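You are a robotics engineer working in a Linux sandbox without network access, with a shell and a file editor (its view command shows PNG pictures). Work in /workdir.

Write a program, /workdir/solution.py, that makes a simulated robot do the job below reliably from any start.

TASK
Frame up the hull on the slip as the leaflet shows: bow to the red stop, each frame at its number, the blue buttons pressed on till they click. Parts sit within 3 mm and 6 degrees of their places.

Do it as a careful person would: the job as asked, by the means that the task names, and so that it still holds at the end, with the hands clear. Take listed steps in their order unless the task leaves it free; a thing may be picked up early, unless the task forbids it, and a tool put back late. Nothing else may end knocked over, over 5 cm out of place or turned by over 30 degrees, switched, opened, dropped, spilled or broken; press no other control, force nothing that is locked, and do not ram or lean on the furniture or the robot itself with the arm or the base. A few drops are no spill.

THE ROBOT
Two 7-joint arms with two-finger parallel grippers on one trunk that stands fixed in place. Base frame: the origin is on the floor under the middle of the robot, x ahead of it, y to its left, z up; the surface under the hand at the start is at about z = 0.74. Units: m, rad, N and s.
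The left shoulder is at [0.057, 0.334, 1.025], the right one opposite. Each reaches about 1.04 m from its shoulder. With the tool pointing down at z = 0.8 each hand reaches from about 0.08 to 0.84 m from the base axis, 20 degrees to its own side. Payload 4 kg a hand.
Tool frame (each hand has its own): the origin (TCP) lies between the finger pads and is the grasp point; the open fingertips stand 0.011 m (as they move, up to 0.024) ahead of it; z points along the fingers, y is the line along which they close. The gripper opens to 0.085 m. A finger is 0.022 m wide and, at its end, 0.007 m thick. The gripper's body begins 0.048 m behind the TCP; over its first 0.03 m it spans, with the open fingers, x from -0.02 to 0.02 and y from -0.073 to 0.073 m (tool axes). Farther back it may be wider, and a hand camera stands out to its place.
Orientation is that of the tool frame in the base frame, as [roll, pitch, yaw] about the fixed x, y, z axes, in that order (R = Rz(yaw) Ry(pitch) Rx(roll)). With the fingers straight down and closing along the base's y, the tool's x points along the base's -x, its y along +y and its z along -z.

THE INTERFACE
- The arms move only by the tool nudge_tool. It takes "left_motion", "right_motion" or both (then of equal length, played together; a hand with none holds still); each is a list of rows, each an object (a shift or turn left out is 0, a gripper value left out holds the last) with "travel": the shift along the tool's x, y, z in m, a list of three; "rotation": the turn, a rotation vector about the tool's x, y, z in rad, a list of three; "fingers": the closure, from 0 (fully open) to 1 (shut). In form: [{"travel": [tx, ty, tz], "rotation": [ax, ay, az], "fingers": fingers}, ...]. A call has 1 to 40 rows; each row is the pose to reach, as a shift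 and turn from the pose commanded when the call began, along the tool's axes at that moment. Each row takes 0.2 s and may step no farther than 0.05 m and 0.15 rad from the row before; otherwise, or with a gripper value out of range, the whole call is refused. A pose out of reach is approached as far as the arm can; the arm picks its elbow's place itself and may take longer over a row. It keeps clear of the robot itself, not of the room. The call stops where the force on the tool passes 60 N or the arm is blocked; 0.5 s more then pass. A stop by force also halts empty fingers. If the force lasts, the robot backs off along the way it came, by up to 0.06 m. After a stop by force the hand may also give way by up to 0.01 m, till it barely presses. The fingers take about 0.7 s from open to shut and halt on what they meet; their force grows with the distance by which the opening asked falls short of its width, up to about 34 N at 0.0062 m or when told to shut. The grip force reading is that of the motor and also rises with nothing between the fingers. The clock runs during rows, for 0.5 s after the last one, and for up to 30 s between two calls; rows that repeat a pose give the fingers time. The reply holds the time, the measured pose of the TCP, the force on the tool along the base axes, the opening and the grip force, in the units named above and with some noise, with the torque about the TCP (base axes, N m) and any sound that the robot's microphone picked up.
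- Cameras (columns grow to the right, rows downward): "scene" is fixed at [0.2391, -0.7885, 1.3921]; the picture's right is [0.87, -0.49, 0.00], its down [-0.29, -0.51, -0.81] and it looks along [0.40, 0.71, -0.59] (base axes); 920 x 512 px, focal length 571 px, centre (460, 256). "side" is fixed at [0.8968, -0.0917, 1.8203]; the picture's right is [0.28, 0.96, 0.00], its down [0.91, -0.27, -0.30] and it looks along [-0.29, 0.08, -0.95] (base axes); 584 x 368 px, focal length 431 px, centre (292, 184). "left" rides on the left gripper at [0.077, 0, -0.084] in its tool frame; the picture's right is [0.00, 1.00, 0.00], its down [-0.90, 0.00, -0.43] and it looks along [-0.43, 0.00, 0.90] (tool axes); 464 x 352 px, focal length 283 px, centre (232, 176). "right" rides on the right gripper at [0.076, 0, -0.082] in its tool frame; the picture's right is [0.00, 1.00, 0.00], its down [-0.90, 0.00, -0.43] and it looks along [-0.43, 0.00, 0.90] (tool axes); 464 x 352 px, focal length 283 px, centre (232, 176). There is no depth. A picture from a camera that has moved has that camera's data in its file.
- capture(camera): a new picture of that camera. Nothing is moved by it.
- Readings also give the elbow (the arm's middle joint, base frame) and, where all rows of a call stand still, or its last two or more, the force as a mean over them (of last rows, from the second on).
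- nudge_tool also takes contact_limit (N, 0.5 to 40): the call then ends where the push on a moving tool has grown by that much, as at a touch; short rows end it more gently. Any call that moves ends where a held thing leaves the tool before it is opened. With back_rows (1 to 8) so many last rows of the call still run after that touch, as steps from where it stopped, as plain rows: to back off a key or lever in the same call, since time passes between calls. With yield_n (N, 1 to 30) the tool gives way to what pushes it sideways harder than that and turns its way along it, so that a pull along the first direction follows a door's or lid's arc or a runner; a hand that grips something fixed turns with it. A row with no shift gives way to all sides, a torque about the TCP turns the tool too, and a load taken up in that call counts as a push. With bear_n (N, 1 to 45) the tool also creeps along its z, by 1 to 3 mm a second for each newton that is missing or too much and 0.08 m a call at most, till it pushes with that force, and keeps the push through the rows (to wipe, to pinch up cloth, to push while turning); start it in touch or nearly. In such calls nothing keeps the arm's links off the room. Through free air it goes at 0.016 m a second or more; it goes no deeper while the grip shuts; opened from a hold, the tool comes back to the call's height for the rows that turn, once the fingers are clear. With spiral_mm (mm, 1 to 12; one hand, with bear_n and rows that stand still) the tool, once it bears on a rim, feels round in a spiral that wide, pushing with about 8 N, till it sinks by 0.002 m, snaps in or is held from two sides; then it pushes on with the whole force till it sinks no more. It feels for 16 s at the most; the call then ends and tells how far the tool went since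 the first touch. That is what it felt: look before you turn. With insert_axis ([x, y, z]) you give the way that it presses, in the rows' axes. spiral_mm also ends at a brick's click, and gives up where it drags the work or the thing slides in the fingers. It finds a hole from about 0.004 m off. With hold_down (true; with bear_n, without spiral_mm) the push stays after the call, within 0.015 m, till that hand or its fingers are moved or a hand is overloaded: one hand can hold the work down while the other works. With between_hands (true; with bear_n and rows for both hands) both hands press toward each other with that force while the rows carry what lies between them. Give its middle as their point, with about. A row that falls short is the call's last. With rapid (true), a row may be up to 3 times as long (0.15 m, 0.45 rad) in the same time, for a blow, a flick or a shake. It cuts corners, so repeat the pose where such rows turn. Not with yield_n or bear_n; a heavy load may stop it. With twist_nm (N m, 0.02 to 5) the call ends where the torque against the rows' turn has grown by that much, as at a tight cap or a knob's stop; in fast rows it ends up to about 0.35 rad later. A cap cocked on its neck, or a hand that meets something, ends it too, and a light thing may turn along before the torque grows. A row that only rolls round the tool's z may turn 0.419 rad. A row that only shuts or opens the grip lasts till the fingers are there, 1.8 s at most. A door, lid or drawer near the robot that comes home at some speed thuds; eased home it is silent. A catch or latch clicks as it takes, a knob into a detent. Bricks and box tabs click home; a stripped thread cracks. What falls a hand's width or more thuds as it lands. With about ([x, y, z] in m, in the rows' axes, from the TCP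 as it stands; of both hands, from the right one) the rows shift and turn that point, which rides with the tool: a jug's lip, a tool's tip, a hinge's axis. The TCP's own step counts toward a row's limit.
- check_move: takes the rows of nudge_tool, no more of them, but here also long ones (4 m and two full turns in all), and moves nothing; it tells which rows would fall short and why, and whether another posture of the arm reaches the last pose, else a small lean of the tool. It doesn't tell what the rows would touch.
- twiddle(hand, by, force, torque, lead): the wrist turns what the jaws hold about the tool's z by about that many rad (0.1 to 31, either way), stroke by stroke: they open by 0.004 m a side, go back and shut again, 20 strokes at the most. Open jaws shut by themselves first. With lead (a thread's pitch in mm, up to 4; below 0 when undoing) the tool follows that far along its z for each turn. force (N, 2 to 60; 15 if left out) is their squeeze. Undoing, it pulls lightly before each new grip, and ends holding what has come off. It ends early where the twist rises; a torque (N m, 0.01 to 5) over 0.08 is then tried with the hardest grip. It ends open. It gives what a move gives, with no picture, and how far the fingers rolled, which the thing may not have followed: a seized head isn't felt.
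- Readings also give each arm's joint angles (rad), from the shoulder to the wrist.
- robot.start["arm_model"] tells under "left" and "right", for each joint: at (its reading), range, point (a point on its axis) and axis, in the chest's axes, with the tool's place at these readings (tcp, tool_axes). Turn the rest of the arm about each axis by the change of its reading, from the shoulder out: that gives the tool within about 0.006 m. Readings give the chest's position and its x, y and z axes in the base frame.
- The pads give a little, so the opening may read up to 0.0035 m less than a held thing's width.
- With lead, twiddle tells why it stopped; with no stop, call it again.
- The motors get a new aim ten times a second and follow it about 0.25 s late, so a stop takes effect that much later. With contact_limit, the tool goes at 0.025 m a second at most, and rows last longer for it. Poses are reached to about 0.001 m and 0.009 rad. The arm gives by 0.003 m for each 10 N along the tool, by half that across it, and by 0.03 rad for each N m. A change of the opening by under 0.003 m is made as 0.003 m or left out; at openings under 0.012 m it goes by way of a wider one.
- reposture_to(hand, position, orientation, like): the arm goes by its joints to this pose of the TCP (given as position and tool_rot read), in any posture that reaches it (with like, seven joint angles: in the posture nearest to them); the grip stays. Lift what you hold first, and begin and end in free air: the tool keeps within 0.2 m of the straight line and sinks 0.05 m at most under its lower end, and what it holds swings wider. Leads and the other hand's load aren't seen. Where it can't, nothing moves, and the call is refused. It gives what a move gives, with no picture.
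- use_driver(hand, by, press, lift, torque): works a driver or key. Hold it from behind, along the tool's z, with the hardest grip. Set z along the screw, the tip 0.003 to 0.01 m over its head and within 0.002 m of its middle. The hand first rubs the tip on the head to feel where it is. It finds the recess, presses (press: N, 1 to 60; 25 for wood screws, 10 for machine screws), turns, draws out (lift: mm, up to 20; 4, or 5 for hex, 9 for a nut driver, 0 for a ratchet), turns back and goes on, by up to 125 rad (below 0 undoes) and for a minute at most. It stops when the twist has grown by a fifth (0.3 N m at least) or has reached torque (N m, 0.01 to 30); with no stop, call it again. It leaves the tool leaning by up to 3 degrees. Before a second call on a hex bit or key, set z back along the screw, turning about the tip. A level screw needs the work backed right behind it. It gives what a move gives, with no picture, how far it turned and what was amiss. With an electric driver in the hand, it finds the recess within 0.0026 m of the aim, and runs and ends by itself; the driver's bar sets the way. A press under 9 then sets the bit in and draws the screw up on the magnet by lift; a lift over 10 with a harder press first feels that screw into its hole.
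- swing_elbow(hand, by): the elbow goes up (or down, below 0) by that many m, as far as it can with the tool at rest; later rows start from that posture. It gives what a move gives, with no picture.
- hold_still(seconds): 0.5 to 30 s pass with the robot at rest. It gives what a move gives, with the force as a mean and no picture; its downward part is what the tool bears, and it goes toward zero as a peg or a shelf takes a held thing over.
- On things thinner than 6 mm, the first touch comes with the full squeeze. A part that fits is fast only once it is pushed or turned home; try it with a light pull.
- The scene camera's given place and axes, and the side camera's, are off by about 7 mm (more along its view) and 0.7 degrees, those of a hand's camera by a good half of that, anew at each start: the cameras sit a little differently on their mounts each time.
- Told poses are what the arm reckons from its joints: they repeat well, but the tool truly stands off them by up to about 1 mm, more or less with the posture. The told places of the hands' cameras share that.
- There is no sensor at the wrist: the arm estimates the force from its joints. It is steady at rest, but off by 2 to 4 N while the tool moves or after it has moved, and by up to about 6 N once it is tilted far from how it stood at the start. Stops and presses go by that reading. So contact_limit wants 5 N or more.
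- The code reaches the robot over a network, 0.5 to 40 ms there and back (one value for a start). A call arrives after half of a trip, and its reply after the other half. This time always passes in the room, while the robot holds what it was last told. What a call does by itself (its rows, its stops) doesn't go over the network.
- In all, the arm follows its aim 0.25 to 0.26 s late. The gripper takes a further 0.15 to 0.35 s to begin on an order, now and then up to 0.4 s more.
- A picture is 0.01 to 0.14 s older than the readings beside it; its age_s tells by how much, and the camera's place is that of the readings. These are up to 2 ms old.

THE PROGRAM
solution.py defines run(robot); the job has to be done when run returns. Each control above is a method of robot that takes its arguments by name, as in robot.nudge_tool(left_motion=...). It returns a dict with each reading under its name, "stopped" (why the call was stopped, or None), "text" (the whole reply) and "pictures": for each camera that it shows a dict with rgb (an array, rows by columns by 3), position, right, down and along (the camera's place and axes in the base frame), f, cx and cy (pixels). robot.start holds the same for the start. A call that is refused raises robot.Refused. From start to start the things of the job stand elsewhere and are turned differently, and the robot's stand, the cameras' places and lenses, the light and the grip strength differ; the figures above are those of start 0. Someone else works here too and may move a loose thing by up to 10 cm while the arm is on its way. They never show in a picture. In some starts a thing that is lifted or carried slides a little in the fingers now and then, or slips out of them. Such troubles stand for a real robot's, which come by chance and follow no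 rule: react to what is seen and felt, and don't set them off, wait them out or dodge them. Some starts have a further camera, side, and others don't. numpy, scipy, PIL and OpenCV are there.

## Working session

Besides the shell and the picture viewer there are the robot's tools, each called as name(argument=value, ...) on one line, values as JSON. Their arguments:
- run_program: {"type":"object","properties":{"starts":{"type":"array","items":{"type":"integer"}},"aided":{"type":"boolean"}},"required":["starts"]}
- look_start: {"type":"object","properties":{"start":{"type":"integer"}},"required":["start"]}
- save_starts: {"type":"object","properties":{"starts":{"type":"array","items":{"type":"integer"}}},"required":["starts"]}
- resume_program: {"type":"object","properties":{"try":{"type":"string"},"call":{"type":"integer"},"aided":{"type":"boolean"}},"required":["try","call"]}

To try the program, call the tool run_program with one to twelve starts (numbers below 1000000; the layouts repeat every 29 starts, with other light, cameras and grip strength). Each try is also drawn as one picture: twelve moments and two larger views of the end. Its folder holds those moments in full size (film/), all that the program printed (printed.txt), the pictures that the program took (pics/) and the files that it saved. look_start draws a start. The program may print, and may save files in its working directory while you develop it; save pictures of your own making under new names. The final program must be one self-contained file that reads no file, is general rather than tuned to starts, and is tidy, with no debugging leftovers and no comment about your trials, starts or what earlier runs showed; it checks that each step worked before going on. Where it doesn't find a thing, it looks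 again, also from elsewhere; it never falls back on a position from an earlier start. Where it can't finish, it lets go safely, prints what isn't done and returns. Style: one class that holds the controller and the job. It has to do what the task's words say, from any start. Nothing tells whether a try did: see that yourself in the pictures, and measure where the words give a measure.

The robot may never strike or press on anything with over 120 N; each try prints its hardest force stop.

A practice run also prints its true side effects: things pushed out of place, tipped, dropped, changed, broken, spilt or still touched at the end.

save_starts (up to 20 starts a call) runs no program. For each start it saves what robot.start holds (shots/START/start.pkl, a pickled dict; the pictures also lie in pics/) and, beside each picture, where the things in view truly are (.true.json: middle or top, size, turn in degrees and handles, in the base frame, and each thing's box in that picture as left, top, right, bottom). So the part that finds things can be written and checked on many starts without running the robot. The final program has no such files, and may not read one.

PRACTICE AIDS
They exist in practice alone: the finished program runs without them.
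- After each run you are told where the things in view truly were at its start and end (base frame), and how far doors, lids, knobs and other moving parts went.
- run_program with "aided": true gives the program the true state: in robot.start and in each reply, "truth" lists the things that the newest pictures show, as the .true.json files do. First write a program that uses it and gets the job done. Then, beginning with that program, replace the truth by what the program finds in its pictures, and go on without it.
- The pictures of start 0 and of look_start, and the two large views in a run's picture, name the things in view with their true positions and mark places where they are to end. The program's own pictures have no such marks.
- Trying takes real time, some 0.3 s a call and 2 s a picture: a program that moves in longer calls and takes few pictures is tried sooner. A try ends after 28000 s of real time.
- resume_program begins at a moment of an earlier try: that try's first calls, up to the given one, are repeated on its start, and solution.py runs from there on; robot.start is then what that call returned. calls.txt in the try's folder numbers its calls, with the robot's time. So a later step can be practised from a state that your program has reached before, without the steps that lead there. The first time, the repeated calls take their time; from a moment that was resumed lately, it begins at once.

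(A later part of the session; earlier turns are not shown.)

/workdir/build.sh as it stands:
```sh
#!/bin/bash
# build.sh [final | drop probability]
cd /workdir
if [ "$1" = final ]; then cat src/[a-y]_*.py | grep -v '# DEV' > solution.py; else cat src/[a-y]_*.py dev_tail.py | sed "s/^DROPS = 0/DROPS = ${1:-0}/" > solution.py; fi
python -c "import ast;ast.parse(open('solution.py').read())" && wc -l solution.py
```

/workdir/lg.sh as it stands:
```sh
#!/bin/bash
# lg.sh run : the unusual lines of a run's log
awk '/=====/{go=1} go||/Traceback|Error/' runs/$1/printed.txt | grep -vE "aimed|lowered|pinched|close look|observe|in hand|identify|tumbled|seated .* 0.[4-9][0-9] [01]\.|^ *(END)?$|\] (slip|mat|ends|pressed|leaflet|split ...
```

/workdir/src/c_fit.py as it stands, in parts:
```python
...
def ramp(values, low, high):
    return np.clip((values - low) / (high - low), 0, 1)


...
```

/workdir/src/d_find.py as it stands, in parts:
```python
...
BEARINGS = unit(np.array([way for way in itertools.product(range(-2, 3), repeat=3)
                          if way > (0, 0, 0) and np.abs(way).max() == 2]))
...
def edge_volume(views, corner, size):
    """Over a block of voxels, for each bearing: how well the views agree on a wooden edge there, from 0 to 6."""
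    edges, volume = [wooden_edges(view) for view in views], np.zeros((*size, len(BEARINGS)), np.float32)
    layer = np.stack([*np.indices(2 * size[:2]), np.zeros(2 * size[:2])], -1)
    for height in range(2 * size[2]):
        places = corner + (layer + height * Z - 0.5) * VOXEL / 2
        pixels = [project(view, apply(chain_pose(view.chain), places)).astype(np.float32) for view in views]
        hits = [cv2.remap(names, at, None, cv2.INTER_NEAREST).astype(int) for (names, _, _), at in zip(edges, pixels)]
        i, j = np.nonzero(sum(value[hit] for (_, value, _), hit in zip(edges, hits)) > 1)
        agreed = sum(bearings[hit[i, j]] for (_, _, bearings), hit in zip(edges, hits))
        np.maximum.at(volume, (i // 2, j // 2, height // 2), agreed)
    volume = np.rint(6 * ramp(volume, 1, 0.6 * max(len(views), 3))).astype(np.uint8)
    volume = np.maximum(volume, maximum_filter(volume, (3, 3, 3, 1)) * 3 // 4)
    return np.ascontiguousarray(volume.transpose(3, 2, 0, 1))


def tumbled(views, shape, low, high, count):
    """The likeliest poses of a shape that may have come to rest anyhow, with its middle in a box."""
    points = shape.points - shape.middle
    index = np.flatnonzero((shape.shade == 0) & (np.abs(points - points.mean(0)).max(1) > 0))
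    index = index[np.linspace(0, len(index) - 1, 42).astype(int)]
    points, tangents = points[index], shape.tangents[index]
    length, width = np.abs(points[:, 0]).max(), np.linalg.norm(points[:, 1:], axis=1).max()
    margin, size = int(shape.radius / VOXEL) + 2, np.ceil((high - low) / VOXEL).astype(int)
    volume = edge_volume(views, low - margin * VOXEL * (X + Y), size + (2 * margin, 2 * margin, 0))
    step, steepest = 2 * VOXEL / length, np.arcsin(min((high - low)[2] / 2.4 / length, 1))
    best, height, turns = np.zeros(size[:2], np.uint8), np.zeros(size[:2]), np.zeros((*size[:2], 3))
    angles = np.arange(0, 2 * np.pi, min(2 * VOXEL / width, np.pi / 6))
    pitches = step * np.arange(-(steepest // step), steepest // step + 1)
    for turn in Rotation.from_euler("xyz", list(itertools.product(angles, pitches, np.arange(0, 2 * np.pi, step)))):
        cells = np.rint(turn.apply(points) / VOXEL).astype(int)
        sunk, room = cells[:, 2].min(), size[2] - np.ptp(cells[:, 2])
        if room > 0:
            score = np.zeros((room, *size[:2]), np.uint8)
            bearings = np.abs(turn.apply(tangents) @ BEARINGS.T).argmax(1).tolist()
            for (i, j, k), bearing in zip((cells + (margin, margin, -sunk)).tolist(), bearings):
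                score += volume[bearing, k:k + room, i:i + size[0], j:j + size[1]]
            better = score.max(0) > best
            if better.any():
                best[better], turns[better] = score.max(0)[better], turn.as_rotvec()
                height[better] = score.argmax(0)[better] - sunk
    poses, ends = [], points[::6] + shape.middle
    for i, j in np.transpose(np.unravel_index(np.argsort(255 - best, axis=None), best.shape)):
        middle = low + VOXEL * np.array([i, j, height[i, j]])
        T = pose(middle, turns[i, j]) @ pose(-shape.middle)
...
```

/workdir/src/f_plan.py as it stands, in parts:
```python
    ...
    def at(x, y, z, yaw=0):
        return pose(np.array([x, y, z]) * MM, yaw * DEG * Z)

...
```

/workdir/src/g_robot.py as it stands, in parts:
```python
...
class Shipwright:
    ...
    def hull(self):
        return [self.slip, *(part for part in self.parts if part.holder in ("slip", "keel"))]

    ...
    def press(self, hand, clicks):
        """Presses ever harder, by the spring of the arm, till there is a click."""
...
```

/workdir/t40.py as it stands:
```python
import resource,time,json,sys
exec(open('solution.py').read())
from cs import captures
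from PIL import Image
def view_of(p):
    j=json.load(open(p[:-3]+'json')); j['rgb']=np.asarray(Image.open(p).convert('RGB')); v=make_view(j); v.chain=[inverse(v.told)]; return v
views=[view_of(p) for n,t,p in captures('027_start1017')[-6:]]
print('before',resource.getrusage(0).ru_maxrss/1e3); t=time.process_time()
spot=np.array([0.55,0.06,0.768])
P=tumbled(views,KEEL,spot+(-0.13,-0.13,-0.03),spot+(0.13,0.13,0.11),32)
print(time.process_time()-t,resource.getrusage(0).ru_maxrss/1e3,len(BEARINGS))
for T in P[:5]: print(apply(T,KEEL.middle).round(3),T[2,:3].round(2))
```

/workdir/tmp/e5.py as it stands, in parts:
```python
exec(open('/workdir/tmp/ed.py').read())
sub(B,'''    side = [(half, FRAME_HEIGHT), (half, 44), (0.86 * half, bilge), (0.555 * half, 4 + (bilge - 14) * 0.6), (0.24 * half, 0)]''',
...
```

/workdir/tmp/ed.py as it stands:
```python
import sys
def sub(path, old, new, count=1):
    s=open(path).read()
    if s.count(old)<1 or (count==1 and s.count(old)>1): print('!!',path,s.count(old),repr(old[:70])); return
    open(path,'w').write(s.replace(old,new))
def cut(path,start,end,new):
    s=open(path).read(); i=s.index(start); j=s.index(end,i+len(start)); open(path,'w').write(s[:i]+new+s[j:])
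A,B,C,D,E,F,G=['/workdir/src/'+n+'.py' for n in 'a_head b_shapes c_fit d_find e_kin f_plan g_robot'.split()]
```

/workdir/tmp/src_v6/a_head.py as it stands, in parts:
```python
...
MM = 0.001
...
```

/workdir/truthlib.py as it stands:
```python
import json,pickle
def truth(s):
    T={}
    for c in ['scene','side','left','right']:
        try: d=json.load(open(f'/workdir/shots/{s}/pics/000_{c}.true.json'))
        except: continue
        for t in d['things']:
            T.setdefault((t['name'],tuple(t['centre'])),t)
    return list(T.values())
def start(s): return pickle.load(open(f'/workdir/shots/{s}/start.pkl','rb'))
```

```bash
cd /workdir && python - <<'E'
exec(open('/workdir/tmp/ed.py').read())
sub(D,'np.zeros((*size, len(BEARINGS)), np.float32)\n    layer','np.zeros((*size, len(BEARINGS)), np.uint8)\n    layer')
cut(D,'        agreed = sum(bearings[hit[i, j]]','\n\n\ndef tumbled','''        agreed = sum(bearings[hit[i, j]] for (_, _, bearings), hit in zip(edges, hits))
        grades = np.rint(6 * ramp(agreed, 1, 0.6 * max(len(views), 3))).astype(np.uint8)
        np.maximum.at(volume, (i // 2, j // 2, height // 2), grades)
    return [np.maximum(block, maximum_filter(block, 3) * 3 // 4, order="C") for block in volume.transpose(3, 2, 0, 1)]''')
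sub(D,'score += volume[bearing, k:k + room,','score += volume[bearing][k:k + room,')
E
./build.sh final; OMP_NUM_THREADS=1 python t40.py; sed -n 1086,1146p src/g_robot.py; sed -n 1160,1172p src/g_robot.py; sed -n 1248,1263p src/g_robot.py
```

```text
2297 solution.py
before 176.084
21.885733776000002 324.172 49
[0.6   0.058 0.774] [ 0.   -0.98  0.19]
[0.6   0.11  0.774] [0.   0.96 0.29]
[0.628 0.058 0.786] [ 0.09 -0.46 -0.88]
[0.632 0.054 0.774] [-0.05  0.41  0.91]
[0.628 0.054 0.782] [0.05 0.41 0.91]

    def insert(self, part, twin, watching):
        """Lowers the held part into its seat by sight and by feel. If it catches, lifts it and looks again.
        If that is of no use, or it has slid so far that the fingers have no room, puts it away for a new grasp."""
        hand, clicks = part.holder, self.clicks
        for shift in ((0, 0), (0, 0), (0.9, 0), (-0.9, 0), (0, 0.9), (0, -0.9)):
            self.observe(part, hand, watching)
            tool = pose(self.slip.T[:3, :2] @ shift * MM) @ self.goal(part) @ twin @ inverse(part.T)
            note("room", part.name, [int(clash(hand_bodies(tool, self.gap(hand)), self.obstacles(), m * MM)) for m in (1, 0, -0.7)])  # DEV
            if clash(hand_bodies(tool, self.gap(hand)), self.obstacles(), -0.7 * MM):
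                break
            self.settle(hand, raised(tool, part.depth + HOVER))
            self.settle(hand, raised(tool, part.depth + 4 * MM))
            note("aimed", np.round((self.tool(hand) - tool)[:3, 3] * 1e3, 1), np.round(offset(tool, self.tool(hand))[3:] * 1e3, 1))  # DEV
            self.move(hand, raised(tool, -1.5 * MM), guard=8, step=2 * MM)
            short = self.tool(hand)[2, 3] - tool[2, 3]
            note("lowered", np.round((self.tool(hand) - tool)[:3, 3] * 1e3, 1), self.reading[hand + "_contact_force"])  # DEV
            if short < 4.5 * MM and self.press(hand, clicks) if part.kind == "button" else short < 2 * MM:
                return
            self.observe(part, hand, watching)  # DEV
            self.move(hand, raised(self.tool(hand), part.depth + HOVER - short), step=5 * MM)
        self.withdraw(part, "it does not go in")

    def withdraw(self, part, why):
        self.clear_hands()
        self.put_away(part)
        self.lose(part, why)

    def seat(self, part):
        """Carries the held part to its place, seats it, lets go and looks whether it sits."""
        hand, grasp = part.holder, Record(**{**vars(part.grasp), "T": inverse(part.T)})
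        puts = self.holds(part, self.goal(part), [grasp], [hand])
        puts.sort(key=lambda put: put.cost + 0.15 * np.abs(put.joints - self.joints(hand)).max())
        put = next((put for put in puts if self.has_room(part, put, grasp.width + RELEASE / 2)), None)
        if put is None:
            return self.put_away(part)
        self.travel(hand, self.aloft(put.tool, self.carried(hand, put.tool)))
        part.offered = True
        if self.move(hand, raised(put.tool, part.depth + HOVER), guard=8):
            self.withdraw(part, "something is in the way over the hull")
        watching = self.watch(other(hand), part)
        self.insert(part, put.twin, watching)
        if part.kind == "button":
            self.observe(part, hand, watching)
        self.give(part, "slip" if part is self.keel else "keel")
        self.stand_up(hand)
        self.fingers(hand, grasp.width + RELEASE)
        self.move(hand, raised(self.tool(hand), 0.06), step=0.015)
        self.fingers(hand, 0.06)
        share = self.observe(part, hand, watching)
        shift, turn = self.misfit(part)
        note("seated", part.name, f"{share:.2f} {shift / MM:.1f} mm {turn / DEG:.1f} deg")  # DEV
        part.seated = part.kind == "button" or share > SEEN and shift < 2.6 * MM and turn < 5 * DEG
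        if part.seated:
            play = offset(part.seat, part.T @ inverse(put.twin))
            slack, yaw = np.clip(play[:3], -0.6 * MM, 0.6 * MM) * (1, 1, 0), play[5] * (part.kind == "frame")
            part.T = part.seat @ pose(slack, yaw * Z)
        self.park(other(hand))

    # ------------------------------------------------------------ the job

            self.push(part, *push)
        return bool(push)

    def fetch(self, part):
        """Takes the part in a grasp that can seat it; if there is none, moves it to where there is one.
        If it has been offered to the hull before, the hull is checked first."""
        self.locate(part)
        if part.offered:
            part.offered = False
            self.check_seats()
        if part.kind == "button":
            self.examine(part)
        takes, puts = self.takes(part, []), self.holds(part, self.goal(part))
        return views

    def check_seats(self):
        """Makes sure that the seated parts which nothing holds down are still in their seats."""
        seated = [part for part in self.parts if part.seated]
        views = self.view_hull() if seated else []
        for k, part in enumerate(seated):
            later = [(one.shape, self.where(one)) for one in seated[k + 1:]]
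            if part.kind != "button" and not clash([(part.shape, raised(self.where(part), 8 * MM))], later, 0):
                seat, share = part.T, self.fit(views, part, 1, 1.5, 5)
                note("check", part.name, f"{share:.2f}", np.round(offset(seat, part.T) * 1e3, 1))  # DEV
                part.T, part.seated = seat, share > 0.6 * SEEN or len(views) < 3
                if not part.seated:
                    self.lose(part, f"{part.name} has come out of its seat")

    def inspect(self):
```

```bash
cd /workdir && grep -hE "\] seated " runs/01[89]*/printed.txt runs/02*/printed.txt | awk '{n=NF; sh=$(n-4); mm=$(n-3); dg=$(n-1); k=($3=="frame"||$3=="keel")?$3:$4; c[k]++; if(k!="button" && (sh<0.42||mm>2.0||dg>4)) print}END{for(k in c)print k,c[k]}' | head -30; for s in 026_start1005 027_start1019; do awk '$2>780 && $2<1080' runs/$s/calls.txt | awk '{printf "%s%s ", ($4=="capture"?$1:""),substr($4,1,1)}'; echo; done
```

```text
[850] seated starboard stringer 0.71 2.7 mm 0.4 deg
[403] seated port stringer 0.68 2.8 mm 0.8 deg
[2287] seated starboard stringer 0.69 4.9 mm 1.0 deg
keel 27
frame 203
deck 50
button 50
stringer 51
n n n 385c 386c r r n h 391c r h 394c r h 397c n n 400c n n n n r n r 408c 409c n n n n 414c 415c n n n n n 421c 422c n r r r n n n n n r r n h 436c r h 439c r h 442c r h 445c r h 448c r h 451c r h 454c r h 457c r r h 461c r h 464c r r h 468c r h 471c r h 474c n n 477c n n n n n r 484c n r n 488c 489c n n n n n n r r n r n 501c 502c n n n n n n n n n 512c 513c r 
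n 387c 388c r r n h 393c r h 396c r h 399c n n 402c n n n n r n r 410c 411c n r r r n n n n n r r h 424c r h 427c r h 430c r h 433c r h 436c r h 439c r r n h 444c r h 447c r r h 451c r h 454c r h 457c r h 460c r h 463c n n 466c n n n n n n r 474c n r n 478c 479c n n n n n r r n r n 490c 491c n n 
```

```bash
cd /workdir && python - <<'E'
exec(open('/workdir/tmp/ed.py').read())
sub(G,'''        If that is of no use, or it has slid so far that the fingers have no room, puts it away for a new grasp."""
        hand, clicks = part.holder, self.clicks
''','''        If that is of no use, or it has slid so far that the fingers have no room, puts it away for a new grasp.
        A frame that has entered the keel's slot is left to sink, since a pull on it can lift the hull."""
        hand, clicks = part.holder, self.clicks
        leeway = {"frame": 18, "button": 4.5}.get(part.kind, 2) * MM
''')
sub(G,'''            if short < 4.5 * MM and self.press(hand, clicks) if part.kind == "button" else short < 2 * MM:
''','''            if short < leeway and (part.kind != "button" or self.press(hand, clicks)):
''')
E
./build.sh; cat > mon.sh <<'E'
#!/bin/bash
while true; do echo $(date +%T) $(free -m | awk '/Mem/{print $3}') $(ps -eo rss,cmd --sort=-rss | grep -i python | head -13 | awk '{printf "%d ", $1/1000}'); sleep 10; done > /workdir/tmp/mon.txt
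E
chmod +x mon.sh; (setsid nohup ./mon.sh >/dev/null 2>&1 &)
```

```text
2428 solution.py
```

run_program(starts=[1014,1017])

```text
start 1014: the program ran to its end; ended at 1269 s after 649 calls; force stops 0; side effects: none; picture: runs/028_start1014/film.png
truly, at the start (base frame, m): building slip middle [0.672, 0.049, 0.763], turned -83.0 degrees; keel middle [0.529, 0.062, 0.785], turned -90.0 degrees; hull frame middle [0.503, 0.414, 0.773], turned -90.0 degrees; hull frame middle [0.627, 0.371, 0.773], turned -90.0 degrees; hull frame middle [0.503, 0.328, 0.773], turned -90.0 degrees; hull frame middle [0.627, 0.457, 0.773], turned -90.0 degrees; hull frame middle [0.627, 0.328, 0.773], turned -90.0 degrees; hull frame middle [0.503, 0.371, 0.773], turned -90.0 degrees; hull frame middle [0.627, 0.414, 0.773], turned -90.0 degrees; hull frame middle [0.503, 0.457, 0.773], turned -90.0 degrees; stringer middle [0.453, 0.07, 0.756], turned -90.0 degrees; stringer middle [0.489, 0.07, 0.756], turned -90.0 degrees; aft deck middle [0.523, -0.253, 0.765], turned -90.0 degrees; fore deck middle [0.73, -0.289, 0.757], turned -66.0 degrees; deck button middle [0.406, -0.175, 0.747], turned -4.0 degrees; deck button middle [0.445, -0.22, 0.755], turned -27.0 degrees
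truly, at the end (base frame, m): building slip middle [0.672, 0.049, 0.763], turned -83.0 degrees; keel middle [0.673, 0.042, 0.805], turned -83.0 degrees; hull frame middle [0.653, 0.2, 0.805], turned -83.0 degrees; hull frame middle [0.657, 0.163, 0.805], turned -83.0 degrees; hull frame middle [0.662, 0.125, 0.805], turned -83.0 degrees; hull frame middle [0.667, 0.087, 0.805], turned -84.0 degrees; hull frame middle [0.672, 0.049, 0.805], turned -85.0 degrees; hull frame middle [0.676, 0.012, 0.805], turned -84.0 degrees; hull frame middle [0.681, -0.026, 0.805], turned -83.0 degrees; hull frame middle [0.686, -0.063, 0.805], turned 97.0 degrees; stringer middle [0.693, 0.071, 0.822], turned -83.0 degrees; stringer middle [0.646, 0.065, 0.822], turned -83.0 degrees; aft deck middle [0.662, 0.13, 0.839], turned -83.0 degrees; fore deck middle [0.683, -0.038, 0.839], turned -83.0 degrees; deck button middle [0.655, 0.181, 0.842], turned 4.0 degrees; deck button middle [0.688, -0.082, 0.842], turned -13.0 degrees
 hull is framed up.
cpu 120 calls 649 left []
                                                                                                                                                                                                                                                                                                                                                                                                                                                                                                                                                                                                                                                                                                                                                                                                                                                                                                                                                                                                                                                                                                                                                                                                                                                                                                                                                                          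                                                                                                                                                                                                                                                                                                                                                                                                                                                                                                                                                                                                                                                                                                                                                                                                                                                                                                                                                                                                                                                                                                                                                                        END

start 1017: the program ran to its end; ended at 1278 s after 639 calls; force stops 0; side effects: none; picture: runs/028_start1017/film.png
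truly, at the start (base frame, m): building slip middle [0.637, 0.065, 0.763], turned -90.0 degrees; keel middle [0.529, 0.062, 0.785], turned -90.0 degrees; hull frame middle [0.503, 0.414, 0.773], turned -90.0 degrees; hull frame middle [0.627, 0.371, 0.773], turned -90.0 degrees; hull frame middle [0.503, 0.328, 0.773], turned -90.0 degrees; hull frame middle [0.627, 0.457, 0.773], turned -90.0 degrees; hull frame middle [0.627, 0.328, 0.773], turned -90.0 degrees; hull frame middle [0.503, 0.371, 0.773], turned -90.0 degrees; hull frame middle [0.627, 0.414, 0.773], turned -90.0 degrees; hull frame middle [0.503, 0.457, 0.773], turned -90.0 degrees; stringer middle [0.428, 0.019, 0.756], turned -81.0 degrees; stringer middle [0.489, 0.07, 0.756], turned -90.0 degrees; aft deck middle [0.523, -0.252, 0.765], turned -90.0 degrees; fore deck middle [0.692, -0.221, 0.764], turned 177.0 degrees; deck button middle [0.441, -0.271, 0.755], turned 105.0 degrees; deck button middle [0.411, -0.373, 0.747], turned -23.0 degrees
truly, at the end (base frame, m): building slip middle [0.637, 0.065, 0.763], turned -90.0 degrees; keel middle [0.637, 0.058, 0.805], turned -90.0 degrees; hull frame middle [0.637, 0.218, 0.805], turned -90.0 degrees; hull frame middle [0.637, 0.18, 0.805], turned -90.0 degrees; hull frame middle [0.637, 0.142, 0.805], turned -90.0 degrees; hull frame middle [0.637, 0.104, 0.805], turned -90.0 degrees; hull frame middle [0.637, 0.066, 0.805], turned -90.0 degrees; hull frame middle [0.637, 0.028, 0.805], turned -89.0 degrees; hull frame middle [0.637, -0.01, 0.805], turned -89.0 degrees; hull frame middle [0.637, -0.048, 0.805], turned -90.0 degrees; stringer middle [0.613, 0.085, 0.822], turned -90.0 degrees; stringer middle [0.661, 0.085, 0.822],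 turned -90.0 degrees; aft deck middle [0.637, 0.147, 0.839], turned -90.0 degrees; fore deck middle [0.637, -0.022, 0.839], turned -90.0 degrees; deck button middle [0.637, -0.067, 0.842], turned 112.0 degrees; deck button middle [0.637, 0.199, 0.842], turned 118.0 degrees
 hull is framed up.
cpu 131 calls 639 left []
                                                                                                                                                                                                                                                                                                                                                                                                                                                                                                                                                                                                                                                                                                                                                                                                                                                                                                                                                                                                                                                                                                                                                                                                                                                                                                                                                                                                                                                                                                                                                                                                                                                                                                                                                                                                                                                                                                                                                                                                                                                                                                                                                               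                                                                                                                                                                                                                                                                                                                                                                                   END
```

```bash
cd /workdir && ./lg.sh 028_start1014 | head -20; grep -E "frame 7|lowered" runs/028_start1014/printed.txt | cut -c1-110 | tail -22; echo; ./lg.sh 028_start1017 | head -20; awk '{if($3>m)m=$3; if($2>u)u=$2}END{print "max rss",m,"used",u}' tmp/mon.txt; sed -n '10p;30p' tmp/mon.txt
```

```text
[68] room keel [0, 0, 0]
[102] room frame 1 [0, 0, 0]
[137] room frame 2 [0, 0, 0]
[174] room frame 3 [0, 0, 0]
[209] room frame 4 [0, 0, 0]
[243] room frame 5 [0, 0, 0]
[280] room frame 6 [0, 0, 0]
[317] room frame 7 [0, 0, 0]
[354] room frame 8 [0, 0, 0]
[366] room frame 8 [0, 0, 0]
[403] lengthwise [0.52 0.5  0.52 0.51 0.76 0.62 0.58 0.53 0.57] 0.0
[403] room port stringer [0, 0, 0]
[413] seated port stringer 0.79 2.1 mm 0.9 deg
[414] ===== starboard stringer left cost 2.5 843.5
[439] lengthwise [0.46 0.49 0.49 0.47 0.72 0.46 0.36 0.47 0.46] 0.0
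[439] room starboard stringer [0, 0, 0]
[471] room aft deck [0, 0, 0]
[504] room fore deck [0, 0, 0]
[525] examine [0.77 0.44 0.12 0.39 0.26] [ 0.406 -0.175  0.747] [0.003 0.    1.   ]
[551] room aft button [0, 0, 0]
[211] lowered [ 0.1 -0.2 -0.3] [1.0, 2.0, 2.2]
[250] lowered [ 0.1 -0.5  0.3] [-2.7, 2.5, 2.5]
[286] lowered [ 0.3 -0.2 -0. ] [-0.8, 2.9, 3.5]
[292] ===== frame 7 left cost 0.8 599.0
[302] close look frame 7 0.60 (0.60 0.59) [ -0.   -0.4  -0.7 -12.   -2.3   6.4]
[305] close look frame 7 0.59 (0.59 0.55) [ -0.6  -1.2   0.5 -21.5  10.8   0.7]
[317] in hand frame 7 0.58 0.59 [ 0.7  0.4 -0.5  8.2 -8.8 10.1] 1
[317] room frame 7 [0, 0, 0]
[323] lowered [ 0.1 -0.2 -0.8] [-0.9, 1.9, 0.6]
[328] in hand frame 7 0.55 0.54 [ -0.1  -0.4   0.2   9.2   5.7 -18.5] 1
[328] seated frame 7 0.55 0.7 mm 1.5 deg
[361] lowered [ 1.7  0.1 26. ] [-1.0, 2.0, 2.8]
[373] lowered [ 0.3  0.1 -0.1] [-0.5, 3.8, 1.6]
[408] lowered [0.7 0.5 0.5] [1.3, 3.3, 3.5]
[444] lowered [ 0.1 -0.5 -0.9] [0.1, 2.3, 2.5]
[474] lowered [ 0.8  0.1 -0.1] [0.3, 2.9, 3.1]
[507] lowered [ 0.   0.  -0.6] [-1.5, 0.7, 1.7]
[556] lowered [ 0.2 -0.   1.4] [1.4, 2.4, 3.3]
[606] lowered [ 2.2 -0.5  5.2] [-0.5, 0.1, -0.3]
[614] lowered [2.9 0.5 6.3] [-2.8, 0.0, 0.4]
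[622] lowered [ 0.3 -0.6 -0.4] [-1.7, -1.1, 0.7]
[648] inspect lean 0.3 slip:0.60 keel:0.63 frame 1:0.45 frame 2:0.65 frame 3:0.47 frame 4:0.59 frame 5:0.38 fr

[68] room keel [0, 0, 0]
[104] room frame 1 [0, 0, 0]
[131] nudge_tool stopped in row 5 (left hand): the held thing left the tool; the commanded pose is now the measured one 
fit_in frame 2: it slipped out of the fingers
[173] room frame 2 [0, 0, 0]
[205] room frame 3 [0, 0, 0]
[239] room frame 4 [0, 0, 0]
[273] room frame 5 [0, 0, 0]
[310] room frame 6 [0, 0, 0]
[346] room frame 7 [0, 0, 0]
[379] room frame 8 [0, 0, 0]
[390] ===== port stringer left cost 2.0 782.2
[416] lengthwise [0.48 0.49 0.5  0.48 0.74 0.68 0.45 0.47 0.49] 0.0
[416] room port stringer [0, 0, 0]
[427] seated port stringer 0.79 2.4 mm 1.0 deg
[451] lengthwise [0.48 0.52 0.58 0.58 0.69 0.49 0.46 0.47 0.47] 0.0
[451] room starboard stringer [0, 0, 0]
[480] room aft deck [0, 0, 0]
[514] room fore deck [0, 0, 0]
[536] examine [0.76 0.41 0.37 0.34 0.03] [ 0.412 -0.373  0.748] [ 0.007 -0.005  1.   ]awk: fatal: cannot open file `tmp/mon.txt' for reading: No such file or directory
sed: can't read tmp/mon.txt: No such file or directory
```

```bash
cd /workdir && cat rp.py | head -50; ls tmp/mon.txt; pgrep -af mon.sh; cat > solution.py <<'E'
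def run(robot):
    s=robot.start
    print({k:v for k,v in s.items() if k.startswith('left') or k in('stopped','clock')}, list(s))
    r=robot.capture(camera='right')
    def show(r):
        for t in r.get('truth',[]):
            if 'frame' in str(t) or 'keel' in str(t): print({k:v for k,v in t.items() if k!='box' and k!='size'})
    show(r)
    robot.nudge_tool(left_motion=[{'fingers':1-0.011/0.085}]*2)
    robot.hold_still(seconds=1)
    print('released'); show(robot.capture(camera='right'))
E
```

```text
"""offline helpers: state at the end of the first survey's pictures of a recorded run"""
exec(open('/workdir/lib.py').read())
_state={'calls':0}
VERB=True
def note(*a):
    if a[0] in ('nudge_tool','reposture_to','hold_still') and not any(a[1:]): return
    if VERB: print(f"[{_state['calls']}]",*a)
SHOWN=[]
def show(name,seen): SHOWN.append((name,seen,_state['calls']))
from fake import Replay,Done
from truthlib import truth
def replay(path,stop=None):
    r=Replay(path,stop); s=Shipwright(r); r.owner=s; r.state=_state; return s
def surveyed(path):
    s=replay(path); got=[]
    s.find_parts=lambda views: got.extend(views)
    s.first_survey(); del s.find_parts
    return s,got
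def overlay(s,views,things,name='tmp/a.png',cols=3,scale=2,box=None):
    seen=s.sightings(views,things)
    keep=things[0].T; refine(seen,[loosen(things[0],0.001,0.001)],(1,)); things[0].T=keep
    sheet([draw(v,LAST,scale,box,flip=False) for v in views],name,cols)
    return seen
def snapshot(*a): passls: cannot access 'tmp/mon.txt': No such file or directory
```

resume_program(try="027_start1014", call=362, aided=true)

```text
start 1014: the program ran to its end; ended at 734 s after 4 calls; force stops 0; side effects: none; picture: runs/029_start1014/film.png
truly, at the start (base frame, m): building slip middle [0.672, 0.049, 0.763], turned -83.0 degrees; keel middle [0.529, 0.062, 0.785], turned -90.0 degrees; hull frame middle [0.503, 0.414, 0.773], turned -90.0 degrees; hull frame middle [0.627, 0.371, 0.773], turned -90.0 degrees; hull frame middle [0.503, 0.328, 0.773], turned -90.0 degrees; hull frame middle [0.627, 0.457, 0.773], turned -90.0 degrees; hull frame middle [0.627, 0.328, 0.773], turned -90.0 degrees; hull frame middle [0.503, 0.371, 0.773], turned -90.0 degrees; hull frame middle [0.627, 0.414, 0.773], turned -90.0 degrees; hull frame middle [0.503, 0.457, 0.773], turned -90.0 degrees; stringer middle [0.453, 0.07, 0.756], turned -90.0 degrees; stringer middle [0.489, 0.07, 0.756], turned -90.0 degrees; aft deck middle [0.523, -0.253, 0.765], turned -90.0 degrees; fore deck middle [0.73, -0.289, 0.757], turned -66.0 degrees; deck button middle [0.406, -0.175, 0.747], turned -4.0 degrees; deck button middle [0.445, -0.22, 0.755], turned -27.0 degrees
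truly, at the end (base frame, m): building slip middle [0.672, 0.049, 0.763], turned -83.0 degrees; keel middle [0.673, 0.041, 0.805], turned -83.0 degrees; hull frame middle [0.653, 0.199, 0.805], turned -83.0 degrees; hull frame middle [0.658, 0.161, 0.805], turned -83.0 degrees; hull frame middle [0.663, 0.124, 0.805], turned -83.0 degrees; hull frame middle [0.667, 0.086, 0.805], turned -83.0 degrees; hull frame middle [0.672, 0.048, 0.805], turned -83.0 degrees; hull frame middle [0.677, 0.011, 0.805], turned -82.0 degrees; hull frame middle [0.682, -0.027, 0.805], turned -83.0 degrees; hull frame middle [0.503, 0.457, 0.773], turned -90.0 degrees; stringer middle [0.453, 0.07, 0.756], turned -90.0 degrees; stringer middle [0.489, 0.07, 0.756], turned -90.0 degrees; aft deck middle [0.523, -0.253, 0.765], turned -90.0 degrees; fore deck middle [0.73, -0.289, 0.757], turned -66.0 degrees; deck button middle [0.406, -0.175, 0.747], turned -4.0 degrees; deck button middle [0.445, -0.22, 0.755], turned -27.0 degrees
eft joints allow a turn about the tool's z of": [4.189, -2.618]} ['stopped', 'text', 'clock', 'left_position', 'left_tool_rot', 'left_contact_force', 'left_wrist_torque', 'left_finger_gap', 'left_grip_force', 'left_joint angles', 'left_elbow', 'right_position', 'right_tool_rot', 'right_contact_force', 'right_wrist_torque', 'right_finger_gap', 'right_grip_force', 'right_joint angles', 'right_elbow', "left joints allow a turn about the tool's z of", 'chest position', 'chest axes', 'truth', 'pictures', 'arm_model']
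{'name': 'keel', 'centre': [0.675, 0.041, 0.806], 'yaw': -83.0, 'tilt': 2, 'foot_top_z': [0.767, 0.844]}
{'name': 'hull frame', 'centre': [0.655, 0.199, 0.806], 'yaw': -83.0, 'tilt': 2, 'foot_top_z': [0.779, 0.832]}
{'name': 'hull frame', 'centre': [0.66, 0.161, 0.806], 'yaw': -83.0, 'tilt': 2, 'foot_top_z': [0.779, 0.832]}
{'name': 'hull frame', 'centre': [0.664, 0.124, 0.805], 'yaw': -83.0, 'tilt': 2, 'foot_top_z': [0.779, 0.832]}
{'name': 'hull frame', 'centre': [0.669, 0.086, 0.805], 'yaw': -83.0, 'tilt': 2, 'foot_top_z': [0.778, 0.832]}
{'name': 'hull frame', 'centre': [0.674, 0.048, 0.805], 'yaw': -83.0, 'tilt': 2, 'foot_top_z': [0.778, 0.832]}
{'name': 'hull frame', 'centre': [0.678, 0.011, 0.805], 'yaw': -82.0, 'tilt': 2, 'foot_top_z': [0.778, 0.832]}
{'name': 'hull frame', 'centre': [0.683, -0.027, 0.805], 'yaw': -83.0, 'tilt': 2, 'foot_top_z': [0.779, 0.831]}
{'name': 'hull frame', 'centre': [0.503, 0.457, 0.773], 'yaw': -90.0, 'tilt': 0, 'foot_top_z': [0.748, 0.798]}
released
{'name': 'keel', 'centre': [0.673, 0.041, 0.805], 'yaw': -83.0, 'tilt': 0, 'foot_top_z': [0.768, 0.843]}
{'name': 'hull frame', 'centre': [0.653, 0.199, 0.805], 'yaw': -83.0, 'tilt': 0, 'foot_top_z': [0.78, 0.83]}
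{'name': 'hull frame', 'centre': [0.658, 0.161, 0.805], 'yaw': -83.0, 'tilt': 0, 'foot_top_z': [0.78, 0.83]}
{'name': 'hull frame', 'centre': [0.663, 0.124, 0.805], 'yaw': -83.0, 'tilt': 0, 'foot_top_z': [0.78, 0.83]}
{'name': 'hull frame', 'centre': [0.667, 0.086, 0.805], 'yaw': -83.0, 'tilt': 0, 'foot_top_z': [0.78, 0.83]}
{'name': 'hull frame', 'centre': [0.672, 0.048, 0.805], 'yaw': -83.0, 'tilt': 0, 'foot_top_z': [0.78, 0.83]}
{'name': 'hull frame', 'centre': [0.677, 0.011, 0.805], 'yaw': -82.0, 'tilt': 0, 'foot_top_z': [0.78, 0.83]}
{'name': 'hull frame', 'centre': [0.682, -0.027, 0.805], 'yaw': -83.0, 'tilt': 0, 'foot_top_z': [0.78, 0.83]}
{'name': 'hull frame', 'centre': [0.503, 0.457, 0.773], 'yaw': -90.0, 'tilt': 0, 'foot_top_z': [0.748, 0.798]}
```

```bash
cd /workdir && ./build.sh final && python lint.py; wc -l solution.py; cp solution.py tmp/final_b.py; head -60 solution.py
```

```text
2299 solution.py
unused function run
unused global run
missing attributes set()
2299 solution.py
"""Frames up a model hull on its slip: keel, eight frames, two stringers, two decks, two buttons.

Every part is known by its shape. The shapes are fitted to the edges in the hand cameras'
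pictures before a part is taken, while it is held and after it is let go.

Lengths are in metres, but outlines are written in millimetres. A pose is a 4 x 4 matrix.
The hull's axes: x to the bow, z up, the origin on the slip's board at station 5.
"""
import itertools
from functools import lru_cache
from types import SimpleNamespace as Record

import cv2
import numpy as np
from scipy.ndimage import gaussian_filter1d, maximum_filter
from scipy.spatial.transform import Rotation

MM = 0.001
DEG = np.pi / 180
X, Y, Z = np.eye(3)
HANDS = ("left", "right")
OPEN = 0.085


# ---------------------------------------------------------------- poses

def pose(at=(0, 0, 0), turn=(0, 0, 0)):
    """The pose with this origin and this rotation vector."""
    result = np.eye(4)
    result[:3, :3] = cv2.Rodrigues(np.array(turn, float))[0]
    result[:3, 3] = at
    return result


def pose_from_axes(at, x, y, z):
    left, _, right = np.linalg.svd(np.column_stack([x, y, z]))
    result = pose(at)
    result[:3, :3] = left @ right
    return result


def inverse(T):
    result = np.eye(4)
    result[:3, :3] = T[:3, :3].T
    result[:3, 3] = -T[:3, :3].T @ T[:3, 3]
    return result


def apply(T, points):
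    return np.asarray(points) @ T[:3, :3].T + T[:3, 3]


def turn_of(T):
    return Rotation.from_matrix(T[:3, :3]).as_rotvec()


def turned(by, about):
    """The pose that turns things by this rotation vector about that point."""
    return pose(about, by) @ pose(-np.asarray(about))
```

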